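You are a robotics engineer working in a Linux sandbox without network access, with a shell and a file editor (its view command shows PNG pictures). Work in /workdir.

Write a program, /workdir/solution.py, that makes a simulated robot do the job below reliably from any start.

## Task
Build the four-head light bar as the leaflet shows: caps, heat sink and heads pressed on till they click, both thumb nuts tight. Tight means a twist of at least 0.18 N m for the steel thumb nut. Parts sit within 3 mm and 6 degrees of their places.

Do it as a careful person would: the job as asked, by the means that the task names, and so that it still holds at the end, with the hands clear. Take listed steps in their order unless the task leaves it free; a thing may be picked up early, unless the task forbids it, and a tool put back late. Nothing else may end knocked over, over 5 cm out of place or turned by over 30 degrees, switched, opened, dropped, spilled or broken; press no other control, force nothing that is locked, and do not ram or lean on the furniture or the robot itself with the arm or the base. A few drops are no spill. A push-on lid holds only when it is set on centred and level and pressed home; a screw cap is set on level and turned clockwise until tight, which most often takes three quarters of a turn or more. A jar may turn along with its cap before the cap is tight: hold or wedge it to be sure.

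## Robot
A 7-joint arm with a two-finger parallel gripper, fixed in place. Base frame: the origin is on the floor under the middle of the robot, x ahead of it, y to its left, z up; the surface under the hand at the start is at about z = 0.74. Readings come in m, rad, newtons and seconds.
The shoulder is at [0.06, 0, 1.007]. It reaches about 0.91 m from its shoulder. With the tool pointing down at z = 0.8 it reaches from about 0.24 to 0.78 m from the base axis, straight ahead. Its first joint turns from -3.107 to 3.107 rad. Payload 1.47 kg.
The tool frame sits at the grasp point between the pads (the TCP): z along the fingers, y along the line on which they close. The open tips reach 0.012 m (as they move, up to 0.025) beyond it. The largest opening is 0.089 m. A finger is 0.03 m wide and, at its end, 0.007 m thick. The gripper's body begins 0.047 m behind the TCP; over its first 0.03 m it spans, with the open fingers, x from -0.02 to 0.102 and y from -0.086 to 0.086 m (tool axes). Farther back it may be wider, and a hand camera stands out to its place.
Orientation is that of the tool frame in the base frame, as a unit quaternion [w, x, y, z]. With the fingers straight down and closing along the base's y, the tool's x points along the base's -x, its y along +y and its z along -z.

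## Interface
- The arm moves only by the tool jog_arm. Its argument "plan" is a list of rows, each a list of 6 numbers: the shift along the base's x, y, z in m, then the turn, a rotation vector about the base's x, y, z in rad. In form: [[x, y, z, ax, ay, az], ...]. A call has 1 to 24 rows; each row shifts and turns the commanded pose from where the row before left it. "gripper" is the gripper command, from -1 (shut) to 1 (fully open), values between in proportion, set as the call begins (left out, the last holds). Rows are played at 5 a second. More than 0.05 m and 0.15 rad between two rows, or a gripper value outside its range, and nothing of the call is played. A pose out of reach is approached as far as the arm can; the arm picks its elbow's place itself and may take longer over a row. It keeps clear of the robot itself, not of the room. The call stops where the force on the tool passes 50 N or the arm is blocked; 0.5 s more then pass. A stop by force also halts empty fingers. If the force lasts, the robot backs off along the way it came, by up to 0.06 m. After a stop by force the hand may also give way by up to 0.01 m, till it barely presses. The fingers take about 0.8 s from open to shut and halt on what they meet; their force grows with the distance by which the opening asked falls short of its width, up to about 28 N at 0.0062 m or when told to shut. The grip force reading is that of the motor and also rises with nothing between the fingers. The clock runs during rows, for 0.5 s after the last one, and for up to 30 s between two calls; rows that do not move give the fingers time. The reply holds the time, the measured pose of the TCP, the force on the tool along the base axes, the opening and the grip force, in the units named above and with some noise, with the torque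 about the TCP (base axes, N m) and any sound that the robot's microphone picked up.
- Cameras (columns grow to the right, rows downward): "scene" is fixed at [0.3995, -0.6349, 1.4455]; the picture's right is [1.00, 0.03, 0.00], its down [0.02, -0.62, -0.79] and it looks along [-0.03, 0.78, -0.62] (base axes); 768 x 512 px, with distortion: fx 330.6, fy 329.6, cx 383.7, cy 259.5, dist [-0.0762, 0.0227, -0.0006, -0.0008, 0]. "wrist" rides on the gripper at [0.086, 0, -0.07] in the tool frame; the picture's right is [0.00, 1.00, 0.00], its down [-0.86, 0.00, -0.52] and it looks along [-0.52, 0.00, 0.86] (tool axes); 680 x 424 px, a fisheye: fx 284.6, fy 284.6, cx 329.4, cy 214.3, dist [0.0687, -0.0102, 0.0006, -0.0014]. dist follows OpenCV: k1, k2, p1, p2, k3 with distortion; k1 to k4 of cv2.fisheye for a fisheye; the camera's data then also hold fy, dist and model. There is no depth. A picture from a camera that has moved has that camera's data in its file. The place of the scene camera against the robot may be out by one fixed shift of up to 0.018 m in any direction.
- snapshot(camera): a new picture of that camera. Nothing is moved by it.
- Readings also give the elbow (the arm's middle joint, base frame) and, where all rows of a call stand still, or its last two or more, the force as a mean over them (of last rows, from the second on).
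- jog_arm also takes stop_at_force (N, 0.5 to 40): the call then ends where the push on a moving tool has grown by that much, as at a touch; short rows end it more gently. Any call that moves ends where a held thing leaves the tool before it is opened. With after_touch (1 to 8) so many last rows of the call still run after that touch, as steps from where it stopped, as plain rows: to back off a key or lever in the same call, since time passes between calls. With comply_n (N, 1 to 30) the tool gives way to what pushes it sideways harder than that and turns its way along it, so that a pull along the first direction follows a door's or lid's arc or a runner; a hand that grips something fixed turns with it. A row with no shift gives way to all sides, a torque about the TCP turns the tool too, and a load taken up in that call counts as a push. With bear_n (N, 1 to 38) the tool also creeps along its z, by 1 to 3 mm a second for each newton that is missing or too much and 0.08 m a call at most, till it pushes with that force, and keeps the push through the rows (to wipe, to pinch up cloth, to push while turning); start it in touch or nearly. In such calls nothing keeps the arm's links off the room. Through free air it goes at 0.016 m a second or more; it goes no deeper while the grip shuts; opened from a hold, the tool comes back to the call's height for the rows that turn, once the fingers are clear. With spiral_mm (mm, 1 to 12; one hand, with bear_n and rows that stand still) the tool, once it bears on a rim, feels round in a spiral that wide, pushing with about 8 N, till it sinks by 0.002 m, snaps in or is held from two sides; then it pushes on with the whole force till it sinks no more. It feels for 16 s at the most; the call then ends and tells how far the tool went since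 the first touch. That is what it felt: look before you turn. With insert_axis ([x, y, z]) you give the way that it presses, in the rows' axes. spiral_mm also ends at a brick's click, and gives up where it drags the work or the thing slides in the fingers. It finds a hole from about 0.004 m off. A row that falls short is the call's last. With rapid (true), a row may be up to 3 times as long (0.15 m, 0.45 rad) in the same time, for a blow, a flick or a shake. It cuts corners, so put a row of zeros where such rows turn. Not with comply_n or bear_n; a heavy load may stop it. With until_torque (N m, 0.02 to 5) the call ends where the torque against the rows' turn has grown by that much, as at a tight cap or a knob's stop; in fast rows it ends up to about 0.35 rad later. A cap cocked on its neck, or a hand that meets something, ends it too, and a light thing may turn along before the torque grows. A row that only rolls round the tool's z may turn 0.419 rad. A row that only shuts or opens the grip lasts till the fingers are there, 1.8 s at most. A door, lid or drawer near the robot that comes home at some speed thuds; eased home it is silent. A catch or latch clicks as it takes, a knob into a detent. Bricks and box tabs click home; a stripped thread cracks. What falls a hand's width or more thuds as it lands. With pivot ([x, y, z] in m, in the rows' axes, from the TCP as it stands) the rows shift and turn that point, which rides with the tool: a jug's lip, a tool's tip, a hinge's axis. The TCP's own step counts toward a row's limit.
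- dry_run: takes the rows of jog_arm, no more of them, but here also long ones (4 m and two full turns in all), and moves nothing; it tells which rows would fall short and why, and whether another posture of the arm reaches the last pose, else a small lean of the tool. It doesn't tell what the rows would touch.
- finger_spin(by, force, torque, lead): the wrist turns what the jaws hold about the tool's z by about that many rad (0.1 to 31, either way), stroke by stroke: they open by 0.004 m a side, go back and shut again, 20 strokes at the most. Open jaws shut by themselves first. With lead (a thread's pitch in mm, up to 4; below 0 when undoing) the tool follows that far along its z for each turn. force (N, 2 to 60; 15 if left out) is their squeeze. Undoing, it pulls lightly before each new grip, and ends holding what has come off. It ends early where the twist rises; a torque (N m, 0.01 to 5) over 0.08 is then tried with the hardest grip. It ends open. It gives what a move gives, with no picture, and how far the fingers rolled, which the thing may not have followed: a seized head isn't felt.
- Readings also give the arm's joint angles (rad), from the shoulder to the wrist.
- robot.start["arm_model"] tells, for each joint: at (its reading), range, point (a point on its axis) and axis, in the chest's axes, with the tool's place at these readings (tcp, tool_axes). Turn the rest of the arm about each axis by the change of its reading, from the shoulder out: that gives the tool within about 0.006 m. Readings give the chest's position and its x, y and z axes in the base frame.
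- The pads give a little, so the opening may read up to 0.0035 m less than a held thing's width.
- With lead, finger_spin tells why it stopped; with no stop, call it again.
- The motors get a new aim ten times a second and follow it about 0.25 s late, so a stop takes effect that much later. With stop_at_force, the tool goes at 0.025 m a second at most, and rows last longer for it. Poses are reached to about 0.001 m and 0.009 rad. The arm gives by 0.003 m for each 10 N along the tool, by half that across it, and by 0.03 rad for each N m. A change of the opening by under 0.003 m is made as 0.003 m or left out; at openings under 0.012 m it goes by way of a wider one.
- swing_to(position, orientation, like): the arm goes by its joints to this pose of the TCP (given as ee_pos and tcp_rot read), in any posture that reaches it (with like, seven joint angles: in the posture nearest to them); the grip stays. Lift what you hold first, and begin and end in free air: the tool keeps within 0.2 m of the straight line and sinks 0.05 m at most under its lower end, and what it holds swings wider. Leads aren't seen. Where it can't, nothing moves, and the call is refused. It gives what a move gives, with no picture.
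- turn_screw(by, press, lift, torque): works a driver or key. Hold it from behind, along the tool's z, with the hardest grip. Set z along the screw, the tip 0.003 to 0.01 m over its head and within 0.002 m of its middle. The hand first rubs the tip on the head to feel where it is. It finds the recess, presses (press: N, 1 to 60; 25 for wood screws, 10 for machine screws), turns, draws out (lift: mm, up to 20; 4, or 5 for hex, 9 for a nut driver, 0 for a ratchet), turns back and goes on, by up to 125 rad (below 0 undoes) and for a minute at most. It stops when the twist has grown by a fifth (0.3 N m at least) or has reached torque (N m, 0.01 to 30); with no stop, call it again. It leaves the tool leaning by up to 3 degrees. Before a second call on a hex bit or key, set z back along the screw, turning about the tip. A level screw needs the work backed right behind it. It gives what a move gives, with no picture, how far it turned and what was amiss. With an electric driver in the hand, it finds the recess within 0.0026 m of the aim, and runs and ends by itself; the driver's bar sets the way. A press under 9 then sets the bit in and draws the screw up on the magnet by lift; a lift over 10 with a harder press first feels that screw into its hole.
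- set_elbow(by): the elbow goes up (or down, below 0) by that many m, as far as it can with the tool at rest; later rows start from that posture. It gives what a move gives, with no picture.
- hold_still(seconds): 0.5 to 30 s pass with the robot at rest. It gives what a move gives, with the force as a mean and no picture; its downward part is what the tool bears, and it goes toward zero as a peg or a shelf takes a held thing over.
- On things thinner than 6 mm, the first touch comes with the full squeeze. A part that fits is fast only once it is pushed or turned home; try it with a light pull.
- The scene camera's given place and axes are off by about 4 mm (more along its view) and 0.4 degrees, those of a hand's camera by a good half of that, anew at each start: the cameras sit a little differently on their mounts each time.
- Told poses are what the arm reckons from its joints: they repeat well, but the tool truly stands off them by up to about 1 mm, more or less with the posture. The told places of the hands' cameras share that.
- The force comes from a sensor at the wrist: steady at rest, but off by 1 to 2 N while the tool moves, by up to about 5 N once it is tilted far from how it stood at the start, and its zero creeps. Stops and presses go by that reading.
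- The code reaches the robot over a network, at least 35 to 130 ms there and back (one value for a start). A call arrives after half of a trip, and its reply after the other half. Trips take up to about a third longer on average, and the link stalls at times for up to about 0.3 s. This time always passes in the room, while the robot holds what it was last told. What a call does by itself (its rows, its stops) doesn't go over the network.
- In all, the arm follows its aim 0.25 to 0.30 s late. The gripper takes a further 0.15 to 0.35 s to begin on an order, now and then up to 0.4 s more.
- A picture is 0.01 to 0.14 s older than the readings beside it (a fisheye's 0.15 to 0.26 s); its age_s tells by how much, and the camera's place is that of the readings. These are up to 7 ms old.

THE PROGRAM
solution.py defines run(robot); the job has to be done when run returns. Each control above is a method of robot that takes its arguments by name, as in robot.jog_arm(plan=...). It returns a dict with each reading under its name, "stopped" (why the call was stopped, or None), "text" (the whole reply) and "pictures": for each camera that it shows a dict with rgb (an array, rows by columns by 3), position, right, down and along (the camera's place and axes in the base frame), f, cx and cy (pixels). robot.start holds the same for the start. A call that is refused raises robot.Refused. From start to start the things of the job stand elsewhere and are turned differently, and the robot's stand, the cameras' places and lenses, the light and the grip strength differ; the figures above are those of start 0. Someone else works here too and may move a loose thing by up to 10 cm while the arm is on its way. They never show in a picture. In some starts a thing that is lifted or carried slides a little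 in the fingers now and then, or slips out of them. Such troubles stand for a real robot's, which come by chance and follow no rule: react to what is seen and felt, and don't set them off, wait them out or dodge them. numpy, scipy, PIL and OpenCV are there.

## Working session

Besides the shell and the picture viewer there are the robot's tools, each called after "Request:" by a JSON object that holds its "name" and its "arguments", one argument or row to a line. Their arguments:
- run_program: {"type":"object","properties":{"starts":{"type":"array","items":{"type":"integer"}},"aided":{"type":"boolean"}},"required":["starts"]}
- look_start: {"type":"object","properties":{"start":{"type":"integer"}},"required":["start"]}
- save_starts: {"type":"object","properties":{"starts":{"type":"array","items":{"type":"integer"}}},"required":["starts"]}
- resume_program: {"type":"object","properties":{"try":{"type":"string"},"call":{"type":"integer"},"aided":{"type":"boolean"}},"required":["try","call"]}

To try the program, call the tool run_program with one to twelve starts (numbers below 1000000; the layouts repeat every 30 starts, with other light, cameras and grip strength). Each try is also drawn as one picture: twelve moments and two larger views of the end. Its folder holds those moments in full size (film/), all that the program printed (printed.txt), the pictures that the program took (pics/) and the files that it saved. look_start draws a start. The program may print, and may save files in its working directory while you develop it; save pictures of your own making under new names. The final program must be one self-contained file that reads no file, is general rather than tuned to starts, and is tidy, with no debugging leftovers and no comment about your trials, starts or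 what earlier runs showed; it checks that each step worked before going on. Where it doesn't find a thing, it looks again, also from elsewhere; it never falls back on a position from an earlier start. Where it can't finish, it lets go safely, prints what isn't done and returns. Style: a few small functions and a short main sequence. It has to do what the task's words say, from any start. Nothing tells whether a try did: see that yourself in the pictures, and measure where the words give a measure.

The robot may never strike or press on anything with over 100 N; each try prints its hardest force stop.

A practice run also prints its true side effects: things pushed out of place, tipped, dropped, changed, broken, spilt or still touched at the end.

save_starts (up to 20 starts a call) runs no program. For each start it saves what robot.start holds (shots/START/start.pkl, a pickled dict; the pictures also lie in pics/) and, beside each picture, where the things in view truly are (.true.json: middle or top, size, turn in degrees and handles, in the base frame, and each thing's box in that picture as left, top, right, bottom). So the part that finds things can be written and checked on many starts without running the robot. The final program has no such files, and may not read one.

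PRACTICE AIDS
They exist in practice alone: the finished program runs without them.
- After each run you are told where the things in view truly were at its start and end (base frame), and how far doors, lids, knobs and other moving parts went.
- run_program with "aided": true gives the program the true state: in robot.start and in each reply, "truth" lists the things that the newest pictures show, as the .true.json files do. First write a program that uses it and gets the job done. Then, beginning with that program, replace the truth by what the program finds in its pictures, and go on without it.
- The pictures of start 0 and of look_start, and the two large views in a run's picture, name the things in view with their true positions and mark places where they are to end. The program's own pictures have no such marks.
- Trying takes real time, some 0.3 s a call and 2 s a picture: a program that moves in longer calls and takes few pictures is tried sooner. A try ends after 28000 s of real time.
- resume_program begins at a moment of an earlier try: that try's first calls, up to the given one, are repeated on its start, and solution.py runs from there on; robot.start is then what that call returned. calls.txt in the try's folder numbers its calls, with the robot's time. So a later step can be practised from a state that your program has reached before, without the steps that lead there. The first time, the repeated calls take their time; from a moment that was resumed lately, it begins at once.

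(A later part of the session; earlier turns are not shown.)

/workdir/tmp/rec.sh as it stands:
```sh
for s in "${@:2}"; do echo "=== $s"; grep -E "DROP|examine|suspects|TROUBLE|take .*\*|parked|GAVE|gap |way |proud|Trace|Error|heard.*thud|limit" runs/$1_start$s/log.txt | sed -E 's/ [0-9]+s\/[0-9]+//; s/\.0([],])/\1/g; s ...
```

View /workdir/tmp/v2.png

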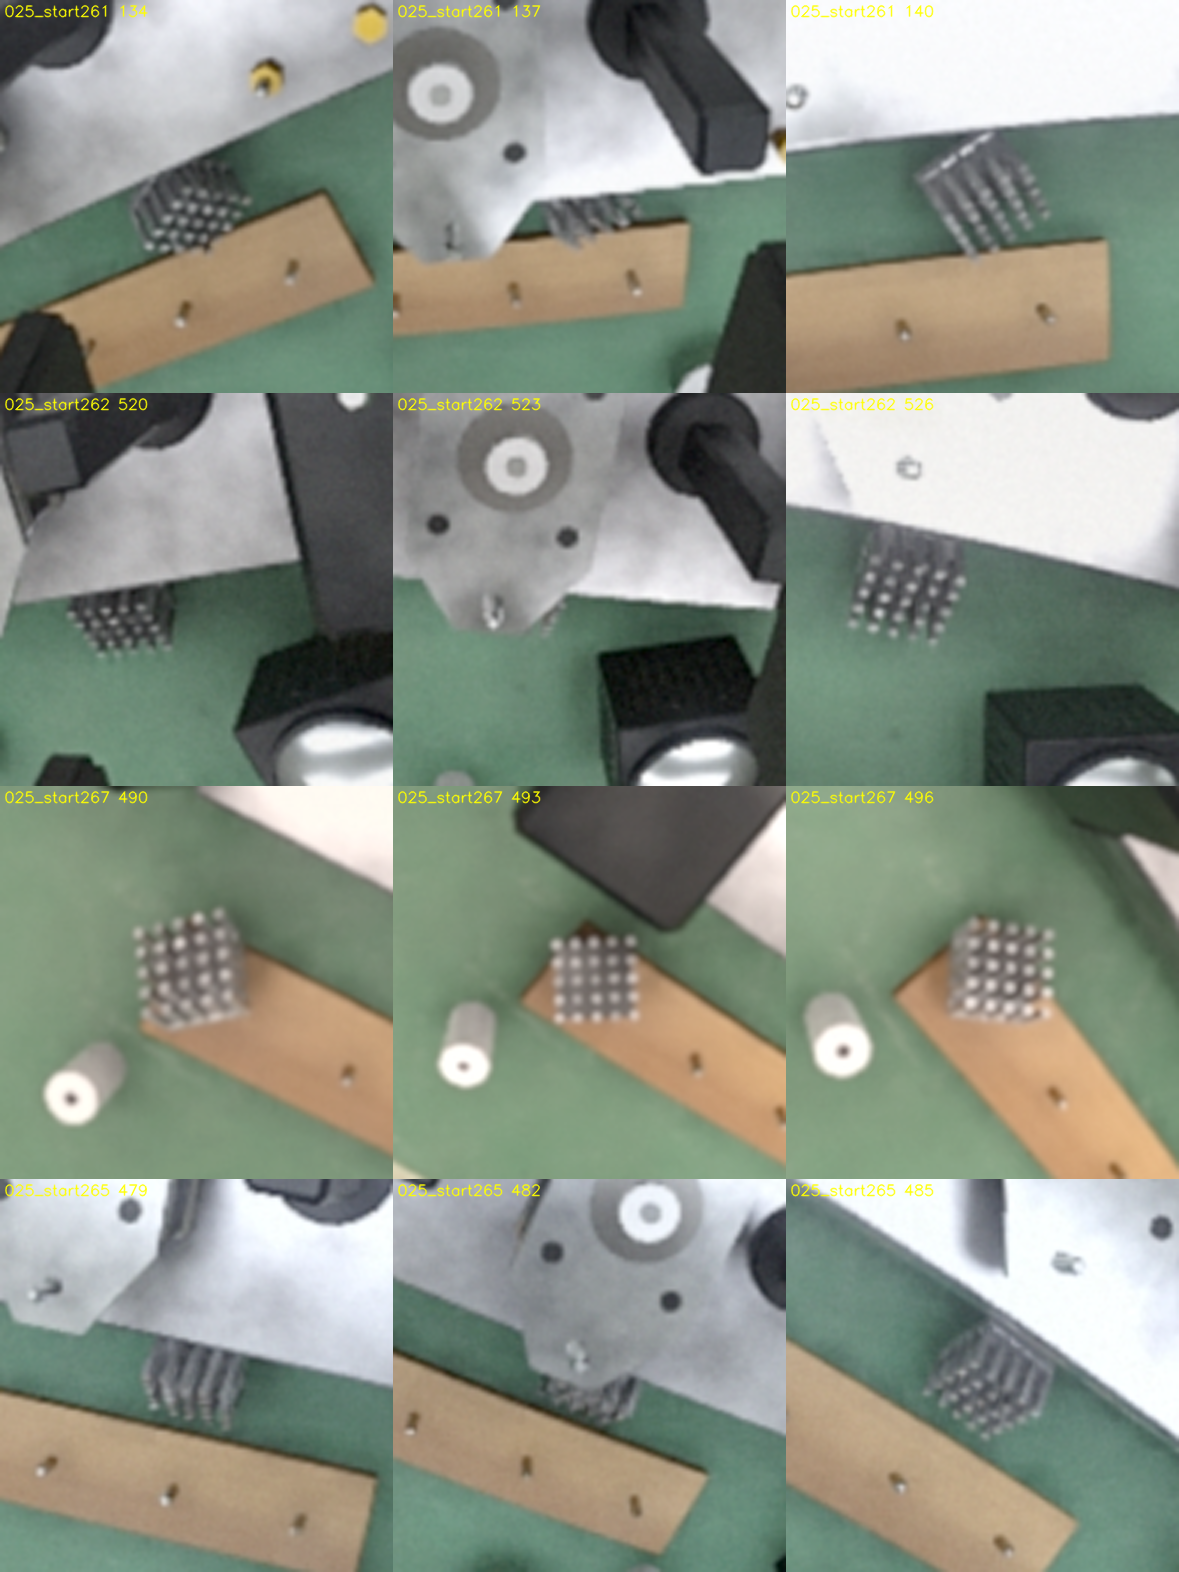

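```bash
cd /workdir; f(){ grep -E "DROP|examine|suspects|TROUBLE|stock|take " runs/025_start$1/log.txt | awk -v a=$2 -v b=$3 '{n=substr($1,2)+0; if(n>=a&&n<=b)print}' | sed -E 's/ [0-9]+s\/[0-9]+//; s/\.0([],])/\1/g; s/, /,/g' | cut -c1-200; echo; }; f 260 202 480; f 263 332 470; f 265 917 1110; f 266 319 465; f 266 581 825; f 267 1041 1180; f 274 395 625; f 271 167 275
```

```text
#202 DROP cap block [182.05,-4.34] tip True fall 12.8
#219 examine cap [182,-5,50] [(0.2,[181,-5,46],4,True)] 
#303 suspects cap [(0.07,[-53,-57,43]),(0.04,[15,-57,46]),(0.04,[-12,-57,47]),(0.02,[178,-1,53])]
#312 examine cap [-53,-57,10] [(-0.07,[-62,-59,39],59,True)] 
#321 examine cap [15,-57,10] [(0.08,[-2,-91,19],84,True)] 
#330 examine cap [-12,-57,10] [(0.31,[-2,-95,14],6,True)] 
#339 examine cap [178,-1,50] [(0.21,[182,-5,46],7,True)] 
#339 stock cover [-4,170] (0.84,0.79); thumb nut [-309,-100] (0.83,0.99); thumb nut [297,-163] (0.83,0.99); sleeve [-250,-154] (0.71,0.98); sleeve [-248,-119] (0.71,0.98); heat sink [-329,59] (0.72,0.
#339 take cap* [-1.81,-94.04,7.14,0.95,0.1] w 14 play 3.5 lean -0.15 skew 0 cost 6.39 rest [0,-0.15,0.03] slack 0 
#347 TROUBLE the fingers didn't get hold of the cap
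#417 examine cap [1,-99,10] [(1.03,[1,-100,7],5,True),(1.08,[1,-99,7],0,False)] 
#441 suspects cap [(0.09,[-60,-66,21]),(0.05,[178,-4,52]),(0.03,[-13,-58,46]),(0.02,[14,-57,46])]
#450 examine cap [-60,-66,10] [(-0.1,[-53,-66,19],30,True)] 
#459 examine cap [178,-4,50] [(0.15,[181,-5,47],6,True)] 
#468 examine cap [-13,-58,10] [(0.15,[-3,-94,15],50,True)] 
#477 examine cap [14,-57,10] [(0.27,[-1,-93,16],31,True)] 
#477 stock cover [-4,170] (0.85,0.88); thumb nut [-309,-100] (0.85,1.0); thumb nut [297,-164] (0.82,0.99); sleeve [-249,-154] (0.72,1.0); sleeve [-248,-120] (0.72,0.98); heat sink [-329,59] (0.73,0.95
#477 take cap [-311.14,-53.32,0,-0,0] w 14 play 7 lean 0 skew 0 cost 0.0244 rest [0,0,0.03] slack 0 

#332 DROP cap block [170.37,-3.09] tip False fall 2.52
#346 examine cap [170,-3,56] [(0.07,[181,-13,46],5,True)] 
#430 suspects cap [(0.17,[181,-13,48]),(0.04,[-76,-56,47]),(0.04,[-128,-59,48]),(-0.1,[53,9,112])]
#439 examine cap [181,-13,50] [(0.08,[181,-13,49],20,True)] 
#448 examine cap [-76,-56,10] [(0.14,[-105,-72,15],41,True)] 
#457 examine cap [-128,-59,10] [(0.23,[-108,-73,15],39,True)] 
#466 examine cap [53,9,56] [(-0.27,[51,2,112],68,True)] 
#466 stock cover [-38,134] (0.62,0.71); thumb nut [-97,-160] (0.84,0.99); sleeve [122,-162] (0.76,0.95); thumb nut [-311,-31] (0.78,0.9); head [266,160] (0.82,0.84); sleeve [301,-99] (0.71,0.95); head
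#466 take cap [159.65,-166.86,0,-0,0] w 14 play 7 lean 0 skew 0 cost 0.0967 rest [0,0,0.03] slack 0 

#917 DROP cap wall [100.67,-60.19] tip False fall 28.9
#933 examine cap [101,-60,10] [(0.07,[101,-61,6],1,True)] 
#1017 suspects heat sink [(0.4,[-82,-72,14]),(0.36,[35,36,53]),(0.35,[220,34,98]),(0.35,[-34,38,49])]
#1026 examine heat sink [-82,-72,10] [(0.26,[-81,-67,19],112,True)] 
#1035 examine heat sink [35,36,50] [(0.19,[25,21,52],153,True)] 
#1044 examine heat sink [220,34,95] [(0.29,[217,37,99],159,True)] 
#1053 examine heat sink [-34,38,50] [(0.21,[-17,14,59],135,True)] 
#1077 suspects cap [(0.03,[52,-138,51]),(-0.03,[101,-63,7]),(-0.07,[125,-56,46]),(-0.13,[74,-3,53])]
#1086 examine cap [52,-138,10] [(0.22,[81,-171,14],80,True)] 
#1095 examine cap [101,-63,10] [(0.09,[101,-61,7],0,True)] 
#1104 examine cap [125,-56,10] [(-0.01,[101,-61,6],6,True),(0.75,[101,-60,7],0,False)] 
#1104 stock cover [9,168] (0.87,0.9); thumb nut [-70,-161] (0.82,0.99); thumb nut [-156,-185] (0.8,0.97); sleeve [117,-167] (0.73,0.97); sleeve [-242,-97] (0.73,0.91); sleeve [-23,-139] (0.69,0.94); h
#1104 take heat sink* [-81.36,-75.11,22.43,1.22,1.19] w 24 play 8 lean -0.15 skew 0 cost 5.62 rest [3.21,-0.4,0.03] slack 0 

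#319 DROP cap wall [215.39,-60.19] tip False fall 2.64
#333 examine cap [215,-60,10] [(0.03,[216,-61,6],4,True)] 
#402 examine sleeve [-146,-199,10] [(0.83,[-146,-199,13],1,True),(0.88,[-146,-198,14],0,False)] 
#426 suspects cap [(-0.06,[111,-2,84]),(-0.08,[225,40,92]),(-0.09,[177,42,48]),(-0.12,[177,-5,47])]
#435 examine cap [111,-2,80] [(-0.17,[103,-0,70],1,True)] 
#444 examine cap [225,40,95] [(-0.15,[199,42,93],92,True)] 
#453 examine cap [177,42,50] [(-0.27,[202,43,92],92,True)] 
#462 examine cap [177,-5,50] [(-0.27,[166,12,108],104,True)] 
#462 stock cover [22,162] (0.86,0.91); thumb nut [-216,-149] (0.83,0.99); thumb nut [203,-127] (0.81,0.98); sleeve [-289,-160] (0.73,1.0); sleeve [-274,6] (0.76,0.92); sleeve [19,-122] (0.71,0.96); he
#462 take cap [383.47,-22,0,-0,0] w 14 play 7 lean 0 skew 0 cost 0.0104 rest [0,0,0.03] slack 0 

#581 DROP cap wall [28.84,-60.19] tip True fall 10.5
#595 examine cap [29,-60,10] [(-0.42,[52,-58,39],66,True)] 
#664 examine sleeve [-146,-198,10] [(0.79,[-146,-198,14],0,True),(0.84,[-146,-198,14],0,False)] 
#673 examine cap [33,-112,10] [(0.95,[34,-112,6],86,True)] 
#697 suspects cap [(0.21,[-175,-56,46]),(0.09,[215,-61,7]),(-0,[-109,0,80]),(-0.05,[-177,-14,52])]
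#706 examine cap [-175,-56,10] [(-0.03,[-168,-64,21],68,True)] 
#715 examine cap [215,-61,10] [(0.04,[215,-61,6],1,True),(0.75,[215,-60,7],0,False)] 
#715 stock cover [22,162] (0.87,0.92); thumb nut [203,-127] (0.81,0.99); thumb nut [-216,-149] (0.82,0.97); sleeve [-289,-160] (0.72,0.99); heat sink [265,-133] (0.71,0.98); head [499,20] (0.75,0.92);
#715 take cap* [27.51,-109.43,5.88,1.15,1.5] w 14 play 10.5 lean 0 skew 0.6 cost 6.57 rest [1.01,1.25,0.03] slack 5 
#723 TROUBLE the fingers didn't get hold of the cap
#793 examine sleeve [-146,-198,10] [(0.82,[-146,-198,14],0,True),(0.87,[-146,-198,14],0,False)] 
#802 examine cap [1,-82,10] [(0.95,[1,-83,7],87,True)] 
#811 examine cap [34,-112,10] [(0.2,[3,-81,15],29,True)] 
#820 examine cap [215,-60,10] [(0.02,[216,-61,6],1,True),(0.75,[215,-61,7],0,False)] 
#820 stock cover [21,162] (0.86,0.93); thumb nut [-216,-149] (0.81,0.98); thumb nut [203,-127] (0.8,0.98); sleeve [-288,-160] (0.72,0.99); sleeve [15,-127] (0.68,0.99); heat sink [265,-133] (0.7,0.95)
#820 take cap* [7.03,-79.9,6.46,2.06,1.51] w 14 play 8 lean 0.15 skew 0 cost 5.28 rest [1.59,1.25,0.03] slack 0 

#1041 DROP cap wall [224.69,-60.19] tip False fall 2.54
#1055 examine cap [224,-60,10] [(0.06,[225,-61,6],7,True)] 
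#1139 suspects cap [(-0.08,[111,-52,75]),(-0.09,[114,5,83]),(-0.11,[185,0,92]),(-0.13,[-63,12,113])]
#1148 examine cap [111,-52,10] [(-0.42,[135,-27,77],55,True)] 
#1157 examine cap [114,5,80] [(-0.1,[102,0,69],172,True)] 
#1166 examine cap [185,0,50] [(-0.28,[165,-4,112],104,True)] 
#1175 examine cap [-63,12,50] [(-0.38,[-57,1,121],79,True)] 
#1175 stock cover [36,161] (0.86,0.85); thumb nut [-306,-69] (0.8,0.98); thumb nut [202,-147] (0.79,0.98); sleeve [-400,45] (0.75,0.99); sleeve [-192,-142] (0.73,0.95); head [248,320] (0.7,0.88); head
#1175 take cap [-83.47,-182.15,0,-0,0] w 14 play 7 lean 0 skew 0 cost 0.00342 rest [0,0,0.03] slack 0 

#395 DROP cap plate [-68,-5.47] tip False fall 2.69
#411 examine cap [-68,-5,50] [(-0.33,[-52,-1,112],4,True)] 
#480 examine cap [-118,-67,10] [(0.1,[-116,-67,7],5,True),(0.75,[-117,-67,7],0,False)] 
#480 stock cover [30,173] (0.87,0.93); thumb nut [6,-123] (0.84,0.98); thumb nut [327,-144] (0.81,0.99); sleeve [-289,-110] (0.72,0.98); sleeve [236,-104] (0.77,0.91); head [394,-102] (0.72,0.94); hea
#480 take cap [2.31,-63.03,0,0,0] w 14 play 3.5 lean 0 skew 0 cost 2.41 rest [0,0,0.03] slack 0 
#490 TROUBLE the cap is no longer where it was
#560 examine cap [2,-63,10] [(0.05,[3,-63,8],103,True)] 
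#569 examine cap [2,-62,10] [(0.03,[3,-63,8],104,True)] 
#578 examine cap [128,-60,10] [(0,[128,-61,7],3,True),(0.75,[128,-60,7],0,False)] 
#587 examine cap [2,-63,10] [(0.03,[3,-63,7],105,True)] 
#596 examine cap [2,-62,10] [(0.02,[3,-63,7],105,True),(0.75,[3,-62,7],0,False)] 
#596 stock cover [30,173] (0.87,0.9); thumb nut [6,-123] (0.87,1.0); thumb nut [327,-144] (0.83,0.99); sleeve [-289,-110] (0.74,0.98); heat sink [-227,-114] (0.72,0.98); sleeve [236,-104] (0.76,0.93);
#596 take thumb nut [5.94,-122.61,-0,0,0] w 25.5 play 7 lean 0 skew 0 cost 0.0922 rest [0,0,0.03] slack 0 
#620 take cap* [-117.53,-67.4,0,0,0] w 14 play 8 lean 0.15 skew 0 cost 3.46 rest [0,0.15,0.03] slack 0 

#167 DROP sleeve strip [-110.07,-100.31] tip True fall 4.89
#181 examine sleeve [-110,-100,16] [(-0.01,[-113,-109,34],65,True)] 
#265 suspects sleeve [(0.7,[-86,-66,8]),(0.45,[226,34,93]),(0.39,[172,-19,53]),(0.36,[180,33,94])]
#274 examine sleeve [-86,-66,10] [(0.67,[-86,-65,7],89,True),(0.3,[-104,-37,62],0,True)] 
#274 stock cover [14,153] (0.84,0.83); motor [-424,-131] (0.85,0.99); thumb nut [91,-120] (0.84,1.0); motor [-339,107] (0.81,0.97); thumb nut [-290,7] (0.76,0.99); heat sink [20,-88] (0.73,0.97); slee
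#274 take sleeve* [-99.12,-59.95,7.08,-1.98,1.55] w 27.5 play 10 lean 0.15 skew 0.4 cost 9.97 rest [3,0.15,0.03] slack 4 
```

```bash
cd /workdir; cat src/b_view.py; cat tmp/dev.py
```

```text
# ---------------------------------------------------------------- pictures

CHANNELS = dict(bright=(1 / 3,) * 3, dark=(-1 / 3,) * 3, blue=(-1.5, 0, 1.5), brown=(1, 0, -1),
                red=(1, -1, 0), grey=(1, -2, 1))


class View:
    """A picture from the wrist's fisheye camera, with the pose that it was taken from."""

    def __init__(self, picture, mount=np.eye(4), in_front=()):
        self.told = np.eye(4)
        self.told[:3] = np.c_[picture["right"], picture["down"], picture["along"],
                              picture["position"]]
        self.focal = np.array([picture["f"], picture["fy"]])
        self.middle = np.array([picture["cx"], picture["cy"]])
        self.dist = picture["dist"]
        self.rgb = picture["rgb"]
        self.size = np.array(self.rgb.shape[1::-1])
        self.remount(mount)
        self.free = self.lit_area() & ~self.mask_of(in_front, grow=4)

    def remount(self, mount):
        self.pose = self.told @ mount
        self.eye = self.pose[:3, 3]

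    def lit_area(self):
        u, v = np.meshgrid(*[np.arange(n) for n in self.size])
        inside = (np.minimum(u, v) > 2) & (u < self.size[0] - 3) & (v < self.size[1] - 3)
        return inside & (np.hypot(u - self.size[0] / 2, v - self.size[1] / 2) < 0.46 * self.size[0])

    def stretch(self, angle):
        k, a2 = self.dist, angle * angle
        return 1 + a2 * (k[0] + a2 * (k[1] + a2 * (k[2] + a2 * k[3])))

    def project(self, points):
        local = (points - self.eye) @ self.pose[:3, :3]
        off = np.hypot(local[..., 0], local[..., 1]) + 1e-12
        angle = np.minimum(np.arctan2(off, local[..., 2]), 1.6)
        return local[..., :2] * (angle * self.stretch(angle) / off)[..., None] * self.focal + self.middle

    def clarity(self, points):
        """Greater for points that are seen from near by and from straight above."""
        rel = self.eye - points
        square = (rel * rel).sum(-1)
        return np.maximum(rel[..., 2], 0) ** 4 / square ** 3

    @lru_cache(maxsize=8)
    def channel(self, name):
        return cv2.GaussianBlur(self.rgb @ np.float32(CHANNELS[name]), (0, 0), 0.7)

    @cached_property
    def stuff(self):
        """Images from 0 to 1 of what is wood, and of what is neither wood nor the green bench."""
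        level = np.log(cv2.GaussianBlur(self.rgb.astype(np.float32), (0, 0), 0.7) + 12)
        tint = level[..., 1:2] - level[..., ::2]
        green = self.free & (tint.sum(-1) > 0.35) & (tint.min(-1) > 0) & (level[..., 1] > 4)
        if green.sum() < 500:
            return dict.fromkeys(("wood", "part"), np.full(green.shape, np.nan, np.float16))
        bench = np.median(tint[green], 0)
        wood = np.clip(((tint - bench) @ (-1, 1) - 0.3) / 0.2, 0, 1)
        other_tint = (np.linalg.norm(tint - bench, axis=-1) / norm(bench) - 0.3) / 0.4
        darker = (np.median(level[..., 1][green]) - level[..., 1] - 0.6) / 0.3
        part = np.clip(np.maximum(other_tint, darker), 0, 1) * (1 - wood)
        return dict(wood=np.float16(wood), part=np.float16(part))

    def lines(self):
        """The picture's thinned edges as complex numbers: their clearness, at twice their direction."""
        level = np.log(cv2.GaussianBlur(self.rgb.astype(np.float32), (0, 0), 0.8) + 40)
        slopes = cv2.Sobel(level, -1, 1, 0) + 1j * cv2.Sobel(level, -1, 0, 1)
        doubled = (slopes ** 2).sum(-1)
        steep, across = np.sqrt(abs(doubled)), np.angle(doubled) / 2
        step = np.stack([np.cos(across), np.sin(across)], -1)
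        pixels = np.stack(np.meshgrid(*map(np.arange, self.size)), -1, dtype=np.float32)
        ridge = (steep >= self.sample(steep, pixels + step)) & (steep >= self.sample(steep, pixels - step))
        clear = np.clip(steep / max(0.35, 3 * np.median(steep[self.free])) - 0.7, 0, 1)
        return -np.exp(2j * across) * clear * ridge * self.free

    def sample(self, image, pixels):
        return ndimage.map_coordinates(image, [pixels[..., 1], pixels[..., 0]], order=1,
                                       output=np.float32)

    def sees(self, points):
        return self.sample(self.free.view(np.uint8), self.project(points)) > 0.99

    def outline(self, solid):
        """Points on a convex solid's silhouette, their pixels and outward directions there."""
        rel = solid - self.eye
        axes = FINGERS_DOWN[:3, :3] if rel[:, 2].max() < -0.02 else self.pose[:3, :3]
        local = rel @ axes
        flat = (local[:, :2] / np.maximum(local[:, 2:], 1e-3)).astype(np.float32)
        ring = solid[cv2.convexHull(flat, returnPoints=False)[:, 0]]
        ring = np.vstack([ring, ring[:1]])
        run = np.r_[0, np.cumsum(np.linalg.norm(np.diff(self.project(ring), axis=0), axis=1))]
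        marks = np.linspace(0, run[-1], int(np.clip(run[-1] / 2, 12, 300)), endpoint=False)
        points = np.stack([np.interp(marks, run, ring[:, i]) for i in range(3)], 1)
        pixels = self.project(points)
        along = np.roll(pixels, -1, 0) - np.roll(pixels, 1, 0)
        outward = along[:, ::-1] * (1, -1) / (np.linalg.norm(along, axis=1, keepdims=True) + 1e-9)
        return points, pixels, outward

    def paint(self, outlines, grow=0):
        mask = np.zeros(self.size[::-1], np.uint8)
        for pixels in outlines:
            cv2.fillPoly(mask, [np.round(pixels * 8).astype(np.int32)], 1, shift=3)
        if grow:
            mask = cv2.dilate(mask, np.ones((2 * grow + 1,) * 2, np.uint8))
        return mask > 0

    def mask_of(self, solids, grow=0):
        return self.paint([self.outline(solid)[1] for solid in solids], grow)


@dataclass
class Patch:
    """Convex solids whose common outline is stronger in one colour channel than what surrounds it."""
    channel: str
    solids: list
    hidden_by: list = field(default_factory=list)
    weight: float = 1.0


@dataclass
class Edges:
    """Points of a model's outline, in its frame, with the pixels at which a picture shows them."""
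    view: View
    points: np.ndarray
    pixels: np.ndarray
    outward: np.ndarray
    strength: np.ndarray
    weight: np.ndarray
    bloom: np.ndarray

    def misses(self, T, bloom=0.0):
        shown = self.view.project(apply(T, self.points))
        return ((shown - self.pixels) * self.outward).sum(1) + bloom * self.bloom


def strongest_step(view, image, pixels, outward, reach):
    """Where the image falls most steeply along each outward direction, and how clearly."""
    steps = np.arange(-reach - 1, reach + 1.01, 0.5)
    values = view.sample(image, pixels[:, None] + steps[:, None] * outward[:, None])
    fall = values[:, :-2] - values[:, 2:]
    steps = steps[1:-1]
    best = (fall * np.exp(-0.5 * (steps / reach) ** 2))[:, 1:-1].argmax(1) + 1
    before, peak, after = (fall[np.arange(len(best)), best + i] for i in (-1, 0, 1))
    bend = np.minimum(before - 2 * peak + after, -1e-3)
    offset = steps[best] + 0.5 * np.clip(0.5 * (before - after) / bend, -2, 2)
    return pixels + offset[:, None] * outward, np.clip((peak - 3) / 9, 0, 1)


def find_edges(view, patches, T, reach):
    rows = []
    for patch in patches:
        outlines = [view.outline(apply(T, solid)) for solid in patch.solids]
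        points, pixels, outward = (np.concatenate(part) for part in zip(*outlines))
        closed = ~view.free | view.mask_of([apply(T, s) for s in patch.hidden_by], grow=2)
        covered = closed | view.paint([o[1] for o in outlines])
        keep = view.sample((~closed).view(np.uint8), pixels) > 0.99
        keep &= view.sample((~covered).view(np.uint8), pixels + 2.5 * outward) > 0.5
        found, strength = strongest_step(view, view.channel(patch.channel), pixels[keep],
                                         outward[keep], reach)
        bloom = {"bright": 1.0, "dark": -1.0}.get(patch.channel, 0.0)
        rows.append((apply(inverse(T), points[keep]), found, outward[keep], strength,
                     np.full(len(found), patch.weight), np.full(len(found), bloom)))
    return Edges(view, *(np.concatenate(part) for part in zip(*rows)))


def solve(misses, weights, spread, scale):
    """Robust least squares for small corrections, each expected within its spread of zero."""
    x = np.zeros(len(spread))
    base = misses(x)
    slopes = np.stack([(misses(1e-3 * s * e) - base) / 1e-3
                       for s, e in zip(spread, np.eye(len(x)))], 1)
    for _ in range(8):
        weight = weights / (1 + ((base + slopes @ x) / scale) ** 2) ** 2
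        x = np.linalg.solve(slopes.T * weight @ slopes + np.eye(len(x)), -slopes.T * weight @ base)
    return x * spread




# ================================================================ dev logging
import pickle, time, os, traceback
np.set_printoptions(suppress=True, linewidth=200)
DEV = dict(call=0, t=0.0, t0=time.time(), shots=[], bench=None, arm=None)
def kname(k): return k.name
KINDS = {kname(k): k for k in (*PARTS, BAR, STRIP, LEAFLET)}
def truth_of(bench, kind, spot):
    key = {'heat sink': 'sink', 'thumb nut': 'nut'}.get(kind.name, kind.name)
    c = [x for x in (DEV['shots'][-1]['truth'] if DEV['shots'] else None) or [] if x['name'].endswith(key) and not any(t.kind is kind and not t.astray and apart(t.middle, x['centre']) < 0.008 for t in bench.things)]
    return min(c, key=lambda x: apart(x['centre'], spot), default=None)
def truth_near(bench, kind, spot):
    x = truth_of(bench, kind, spot)
    return f"TRUE {np.round(apply(inverse(bench.bar), x['centre']) / MM).tolist()} {x['tilt']}" if x else ''
def _fmt(a):
    if isinstance(a, np.ndarray): return str(a.round(2).tolist())
    if isinstance(a, (float, np.floating)): return f"{a:.3g}"
    return str(a)
def note(*a):
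    with open('log.txt', 'a') as f: f.write(f"#{DEV['call']} {DEV['t']:.0f}s/{time.time()-DEV['t0']:.0f} " + ' '.join(map(_fmt, a)) + '\n')
def rel(bench, T, place=(0, 0)):
    R = inverse(bench.bar) @ T
    return np.r_[R[:3, 3] / MM - (*place, 0), yaw_of(R), lean_of(R)]
def stock(bench):
    DEV['bench'] = bench
    return '; '.join(f"{kname(t.kind)}{'*' * t.astray} {np.round(apply(inverse(bench.bar), t.middle)[:2] / MM).astype(int).tolist()} {getattr(t, 'q', '')}" for t in bench.loose)
def freeze(bench):
    return dict(fitted=[(kname(t.kind), t.pose) for t in bench.fitted], loose=[(kname(t.kind), t.pose) for t in bench.loose], outline=bench.outline, astray=[t.astray for t in bench.loose],
                mount=bench.arm.mount, surveys=bench.surveys, held=bench.held and (kname(bench.held.thing.kind), bench.held.tool))
def checkpoint(bench):
    DEV['bench'] = bench
    pickle.dump(freeze(bench), open(f"state_{DEV['call']}.pkl", 'wb'))
    note('=== checkpoint', len(bench.fitted) - 1)
def thaw(robot, path):
    st = pickle.load(open(path, 'rb')); arm = Arm(robot); arm.mount = st['mount']; arm.jog([STILL])
    return Bench(arm, [Thing(KINDS[n], T) for n, T in st['fitted']], [Thing(KINDS[n], T, a) for (n, T), a in zip(st['loose'], st.get('astray', [False] * 99))], outline=st['outline'], surveys=st['surveys'])
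_KNOWN = {'stopped', 'text', 'time_s', 'ee_pos', 'tcp_rot', 'force', 'moment', 'finger_gap', 'grasp_force', 'joint angles', 'elbow', 'chest position', 'chest axes', 'pictures', 'truth', 'mean force', "joints allow a turn about the tool's z of"}
class Spy:
    def __init__(s, robot):
        s._r = robot; s.start = robot.start; s.Refused = robot.Refused
        pickle.dump({k: v for k, v in robot.start.items()}, open('start.pkl', 'wb'))
    def __getattr__(s, name):
        def call(**kw):
            try: r = getattr(s._r, name)(**kw)
            except s.Refused as e:
                DEV['call'] += 1; note('REFUSED', name, e); raise
            DEV['call'] += 1; DEV['t'] = r.get('time_s', DEV['t'])
            extra = {k: v for k, v in r.items() if k not in _KNOWN and not k.startswith('stopped in')}
            stop = (r.get('stopped') or '').split(';')[0].replace('the force on the tool changed by as much as was asked', 'touch')
            opts = {k: (round(v, 2) if isinstance(v, float) else v) for k, v in kw.items() if k not in ('plan', 'position', 'orientation', 'like', 'camera')}
            with open('calls.log', 'a') as f:
                f.write(f"#{DEV['call']} {DEV['t']} {name} {len(kw.get('plan', ''))} {np.sum(kw.get('plan', [[0]]), 0).round(4).tolist()} {opts} -> {r.get('ee_pos')} F{r.get('force')} M{r.get('moment')} g{r.get('finger_gap')} J{r.get('joint angles')} {stop} {extra}\n")
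            if 'heard' in extra or name == 'finger_spin' or (stop and 'touch' not in stop): note('  >', name, stop, extra)
            if name == 'snapshot':
                arm, bench = DEV['arm'], DEV['bench']
                DEV['shots'].append(dict(call=DEV['call'], tool=arm.tool, gap=arm.gap, mount=arm.mount, state=bench and freeze(bench), truth=r.get('truth'),
                                         pic={k: v for k, v in r['pictures']['wrist'].items() if k != 'rgb'}))
                pickle.dump(DEV['shots'], open('shots.pkl', 'wb'))
            return r
        return call
_arm_init = Arm.__init__
def _init(self, robot):
    DEV['arm'] = self; _arm_init(self, robot)
Arm.__init__ = _init
_run = run
def run(robot):
    global prepare
    if globals().get('RESUME'):
        DEV['call'] = int(RESUME.split('_')[-1][:-4]); prepare = lambda r: thaw(r, RESUME)
    try: _run(Spy(robot))
    except Exception:
        note(traceback.format_exc()); raise
    note('END')
```

```bash
cd /workdir; export OMP_NUM_THREADS=1 OPENBLAS_NUM_THREADS=1; cp -r src tmp/src_v8; grep -n "hides" src/*; cat src/c_arm.py | sed -n 1,200p; sed -n 1,95p src/a_geom.py
```

```text
src/e_find.py:123:    def hides(self, point, eye):
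src/e_find.py:194:        clear = [v for v in views if v.sees(top[None])[0] and not relief.hides(top, v.eye)]
src/g_plan.py:105:    hidden = reliefs[2].hides(grasp.thing.middle + 0.01 * UP, apply(T, bench.arm.camera[:3, 3]) + 0.1 * UP)
# ---------------------------------------------------------------- the arm

MAX_GAP = 0.089
STILL = [0.0] * 6
# Width, thickness and the stretch from the tip, in mm, of the pieces of a finger and its links.
FINGER = ((30, 7.5, 0, 6), (30, 15.3, 6, 41), (31, 20, 41, 46), (31, 26, 46, 52), (31, 42, 52, 100))
FINGER_AS_SEEN = ((31, 7.5, 0, 14), (31, 13, 12, 42), (26, 24, 42, 54), (24, 42, 54, 95))
PALM = [box(58, 104, -77, -47, x=9), box(76, 104, -170, -77), box(84, 84, -290, -170),
        box(80, 44, -125, -47, x=62), box(22, 54, -126, -87, x=-45)]
PALM_AS_SEEN = [box(44, 104, -60, -47), box(76, 104, -80, -60)]


def tip_depth(gap):
    """How far the finger tips reach beyond the TCP at this opening."""
    return math.sqrt(0.055 ** 2 - (gap / 2 - 0.009) ** 2) - 0.030


def fingers(pieces, gap, play=0.0):
    """Boxes round the fingers in the tool frame, over all that they sweep if they open by play."""
    tip, half, play = tip_depth(gap) / MM, gap / 2 / MM, play / MM
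    return [box(wide, thick + play, tip - high, tip - low, y=side * (half + (thick + play) / 2))
            for side in (-1, 1) for wide, thick, low, high in pieces]


def skin(solid, spacing=0.0045):
    """Points all over the faces of the box round a solid."""
    low, high = solid.min(0), solid.max(0)
    axes = [np.linspace(a, b, math.ceil((b - a) / spacing) + 1) for a, b in zip(low, high)]
    points = np.stack(np.meshgrid(*axes), -1).reshape(-1, 3)
    return points[((points == low) | (points == high)).any(1)]


@lru_cache(maxsize=256)
def hand_points(gap, play=0.0):
    return np.vstack([skin(s) for s in fingers(FINGER, gap, play)] + [skin(s, 0.008) for s in PALM])


def step_between(A, B):
    return np.r_[B[:3, 3] - A[:3, 3], turn_between(A, B)]


def pointing_down(xyz, yaw, lean=0.0):
    """A tool pose with the camera on the side that yaw gives, the fingers leaning toward it."""
    return upright(xyz, yaw + math.pi) @ FINGERS_DOWN @ pose(turn=(0, lean, 0))


class Arm:
    """The robot's readings and its moves, by poses instead of rows."""

    def __init__(self, robot):
        self.robot = robot
        self.model = robot.start["arm_model"]
        self.chest = np.array(robot.start["chest position"])
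        self.shoulder = self.chest + self.model["point"][1]
        self.mount = np.eye(4)
        self.clicks = 0
        self.read(robot.start)
        self.camera = inverse(self.tool) @ self.view(robot.start).told

    def read(self, reply):
        w, x, y, z = reply["tcp_rot"]
        self.tool = pose(reply["ee_pos"], Rotation.from_quat([x, y, z, w]).as_rotvec())
        self.joints = np.array(reply["joint angles"])
        self.gap = reply["finger_gap"]
        self.clicks += str(reply.get("heard")).count("snap")
        return reply

    @property
    def tcp(self):
        return self.tool[:3, 3]

    def forward(self, joints):
        """The tool's pose at these joint angles, and a point on each joint's axis with that axis."""
        T, lines = np.eye(4), []
        for angle, at, point, axis in zip(joints, *(self.model[k] for k in ("at", "point", "axis"))):
            point, axis = self.chest + point, np.array(axis)
            lines.append((apply(T, point), T[:3, :3] @ axis))
            T = T @ turned_about(point, axis * (angle - at))
        home = pose(self.chest + self.model["tcp"])
        home[:3, :3] = np.transpose(self.model["tool_axes"])
        return T @ home, *np.transpose(lines, (1, 0, 2))

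    def forearm(self, joints):
        """Points under the links from the elbow to the hand."""
        elbow, _, wrist, flange = self.forward(joints)[1][3:]
        spine = np.vstack([np.linspace(elbow, wrist, 16), np.linspace(wrist, flange, 6)])
        belly = np.vstack([cylinder(90, -25, -25, sides=12), cylinder(40, -48, -48, sides=6)])
        return (spine[:, None] + belly).reshape(-1, 3)

    def polar(self, T):
        """Bearing and distance from the shoulder's axis, height, lean and roll of a tool pose."""
        x, y, _ = T[:3, 3] - self.shoulder
        bearing = math.atan2(y, x)
        local = upright((0, 0, 0), -bearing) @ T
        axis = np.cross(-UP, local[:3, 2])
        lean = axis * lean_of(T) / max(norm(axis), 1e-9)
        roll = yaw_of(pose(turn=-lean) @ local)
        return np.array([bearing, math.hypot(x, y), T[2, 3], lean[0], lean[1], roll])

    def from_polar(self, bearing, distance, z, lean_x=0.0, lean_y=0.0, roll=0.0):
        return (upright(self.shoulder * (1, 1, 0), bearing) @ pose((distance, 0, z), (lean_x, lean_y, 0))
                @ pointing_down((0, 0, 0), roll))

    def posture(self, T):
        """Joint angles with the elbow up that reach T with some reserve, or None."""
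        if not 0.25 < norm(apply(T, (0, 0, -0.27)) - self.shoulder) < 0.82:
            return None
        bearing, *_, roll = self.polar(T)
        joints, free = np.array([bearing, 0.5, 0, 1.5, 0, 1.0, -roll]), [0, 1, 3, 4, 5, 6]
        for _ in range(20):
            now, points, axes = self.forward(joints)
            miss = step_between(now, T)
            if norm(miss) < 5e-4:
                low, high = np.transpose(self.model["range"])
                fits = np.all((joints > low + 0.15) & (joints < high - 0.15))
                return joints if fits and joints[3] > 0.68 else None
            J = np.c_[np.cross(axes, now[:3, 3] - points), axes][free].T
            joints[free] += np.clip(np.linalg.solve(J.T @ J + 1e-4 * np.eye(6), J.T @ miss), -0.4, 0.4)
        return None

    def jog(self, rows, gap=None, **options):
        """Play the rows. Gives the reason if they were stopped."""
        if gap is not None:
            options["gripper"] = float(np.clip(2 * gap / MAX_GAP - 1, -1, 1))
        for first in range(0, len(rows), 24):
            plan = [[float(v) for v in row] for row in rows[first:first + 24]]
            stopped = self.read(self.robot.jog_arm(plan=plan, **options))["stopped"]
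            if stopped:
                return stopped
        return None

    def follow(self, path, step, **options):
        """Move along path(0..1), easing in and out."""
        def rows(count):
            poses = [path(0.5 * t + 0.25 - 0.25 * math.cos(math.pi * t))
                     for t in np.linspace(0, 1, count + 1)]
            return np.array([step_between(a, b) for a, b in zip(poses, poses[1:])])
        probe = 16 * rows(16)
        need = max(np.linalg.norm(probe[:, :3], axis=1).max() / step,
                   np.linalg.norm(probe[:, 3:], axis=1).max() / 0.14)
        return self.jog(rows(math.ceil(need + 1e-6)), **options)

    def through(self, poses, step):
        """Move through these poses without a halt."""
        rows = []
        for a, b in zip([self.tool, *poses], poses):
            row = step_between(a, b)
            count = math.ceil(max(norm(row[:3]) / step, norm(row[3:]) / 0.14, 1))
            rows += [row / count] * count
        return self.jog(rows)

    def line_to(self, goal, step=0.03, **options):
        start = self.tool
        shift, turn = goal[:3, 3] - start[:3, 3], turn_between(start, goal)
        return self.follow(lambda t: shifted(turned_about(start[:3, 3], t * turn) @ start, t * shift),
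                           step, **options)

    def rise(self, height, step=0.03):
        return self.line_to(shifted(self.tool, height * UP), step)

    def sink(self, depth, force, step=0.002):
        """Go straight down till the push has grown by force."""
        count = max(1, math.ceil(depth / step))
        return self.jog([[0, 0, -depth / count, 0, 0, 0]] * count, stop_at_force=force)

    def swing_to(self, goal):
        """Go to the goal by the joints, or else round the shoulder."""
        x, y, z, w = Rotation.from_matrix(goal[:3, :3]).as_quat()
        joints = self.posture(goal)
        if joints is None:
            raise Trouble("a place is out of reach")
        try:
            stopped = self.read(self.robot.swing_to(position=goal[:3, 3].tolist(), orientation=[w, x, y, z],
                                                    like=joints.tolist()))["stopped"]
        except self.robot.Refused:
            start, end = self.polar(self.tool), self.polar(goal)
            stopped = self.follow(lambda t: self.from_polar(*(start + t * (end - start))), 0.04)
        if stopped and norm(self.tcp - goal[:3, 3]) > 0.01:
            raise Trouble(f"the arm was stopped on its way: {stopped}")

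    def set_gap(self, gap):
        self.jog([STILL], gap=gap)

    def aimed_at(self, target, yaw, lean, distance):
        """The tool pose that has the target in the middle of the picture."""
        T = pointing_down((0, 0, 0), yaw, lean)
        return shifted(T, target - apply(T @ self.camera, (0, 0, distance)))

    def view(self, reply):
        hand = fingers(FINGER_AS_SEEN, self.gap) + PALM_AS_SEEN
        return View(reply["pictures"]["wrist"], self.mount, [apply(self.tool, s) for s in hand])

    def look(self, gap=None):
        self.jog([STILL], gap=gap)
        return self.view(self.robot.snapshot(camera="wrist"))


import heapq
import itertools
import math
from collections import Counter
from dataclasses import dataclass, field, replace
from functools import cached_property, lru_cache, reduce

import cv2
import numpy as np
from scipy import ndimage
from scipy.spatial import ConvexHull
from scipy.spatial.transform import Rotation

MM = 0.001
TURN = 2 * math.pi
UP = np.array([0.0, 0.0, 1.0])
FINGERS_DOWN = np.diag([-1.0, 1.0, -1.0, 1.0])


class Trouble(Exception):
    """A step did not work out."""


# ---------------------------------------------------------------- geometry

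def pose(xyz=(0, 0, 0), turn=(0, 0, 0)):
    """A 4x4 pose from a place and a rotation vector."""
    T = np.eye(4)
    T[:3, :3] = cv2.Rodrigues(np.array(turn, float))[0]
    T[:3, 3] = xyz
    return T


def upright(xyz, yaw):
    return pose(xyz, (0, 0, yaw))


def shifted(T, shift):
    return pose(shift) @ T


def turned_about(point, turn):
    return pose(point, turn) @ pose(-np.asarray(point))


def inverse(T):
    return np.linalg.inv(T)


def apply(T, points):
    return np.asarray(points) @ T[:3, :3].T + T[:3, 3]


def yaw_of(T):
    return math.atan2(T[1, 0], T[0, 0])


def lean_of(T):
    return math.acos(min(1.0, abs(T[2, 2])))


def turn_between(A, B):
    return Rotation.from_matrix(B[:3, :3] @ A[:3, :3].T).as_rotvec()


def wrap(angle, period=TURN):
    return (angle + period / 2) % period - period / 2


def norm(v):
    return float(np.linalg.norm(v))


def apart(a, b):
    """The level distance between two points."""
    return math.hypot(a[0] - b[0], a[1] - b[1])


def prism(corners, z0, z1):
    """The vertices, in m, of an upright convex prism that is given in mm."""
    return MM * np.array([(x, y, z) for z in sorted({z0, z1}) for x, y in corners], float)


def cylinder(diameter, z0, z1, x=0.0, y=0.0, sides=32):
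    angles = np.arange(sides) * TURN / sides
    return prism(diameter / 2 * np.c_[np.cos(angles), np.sin(angles)] + (x, y), z0, z1)


def box(length, width, z0, z1, x=0.0, y=0.0, bevel=0.0):
    a, b = length / 2, width / 2
    corners = {(sx * (a - dx) + x, sy * (b - dy) + y)
               for sx in (-1, 1) for sy in (-1, 1) for dx, dy in ((bevel, 0), (0, bevel))}
    return prism(sorted(corners), z0, z1)
```

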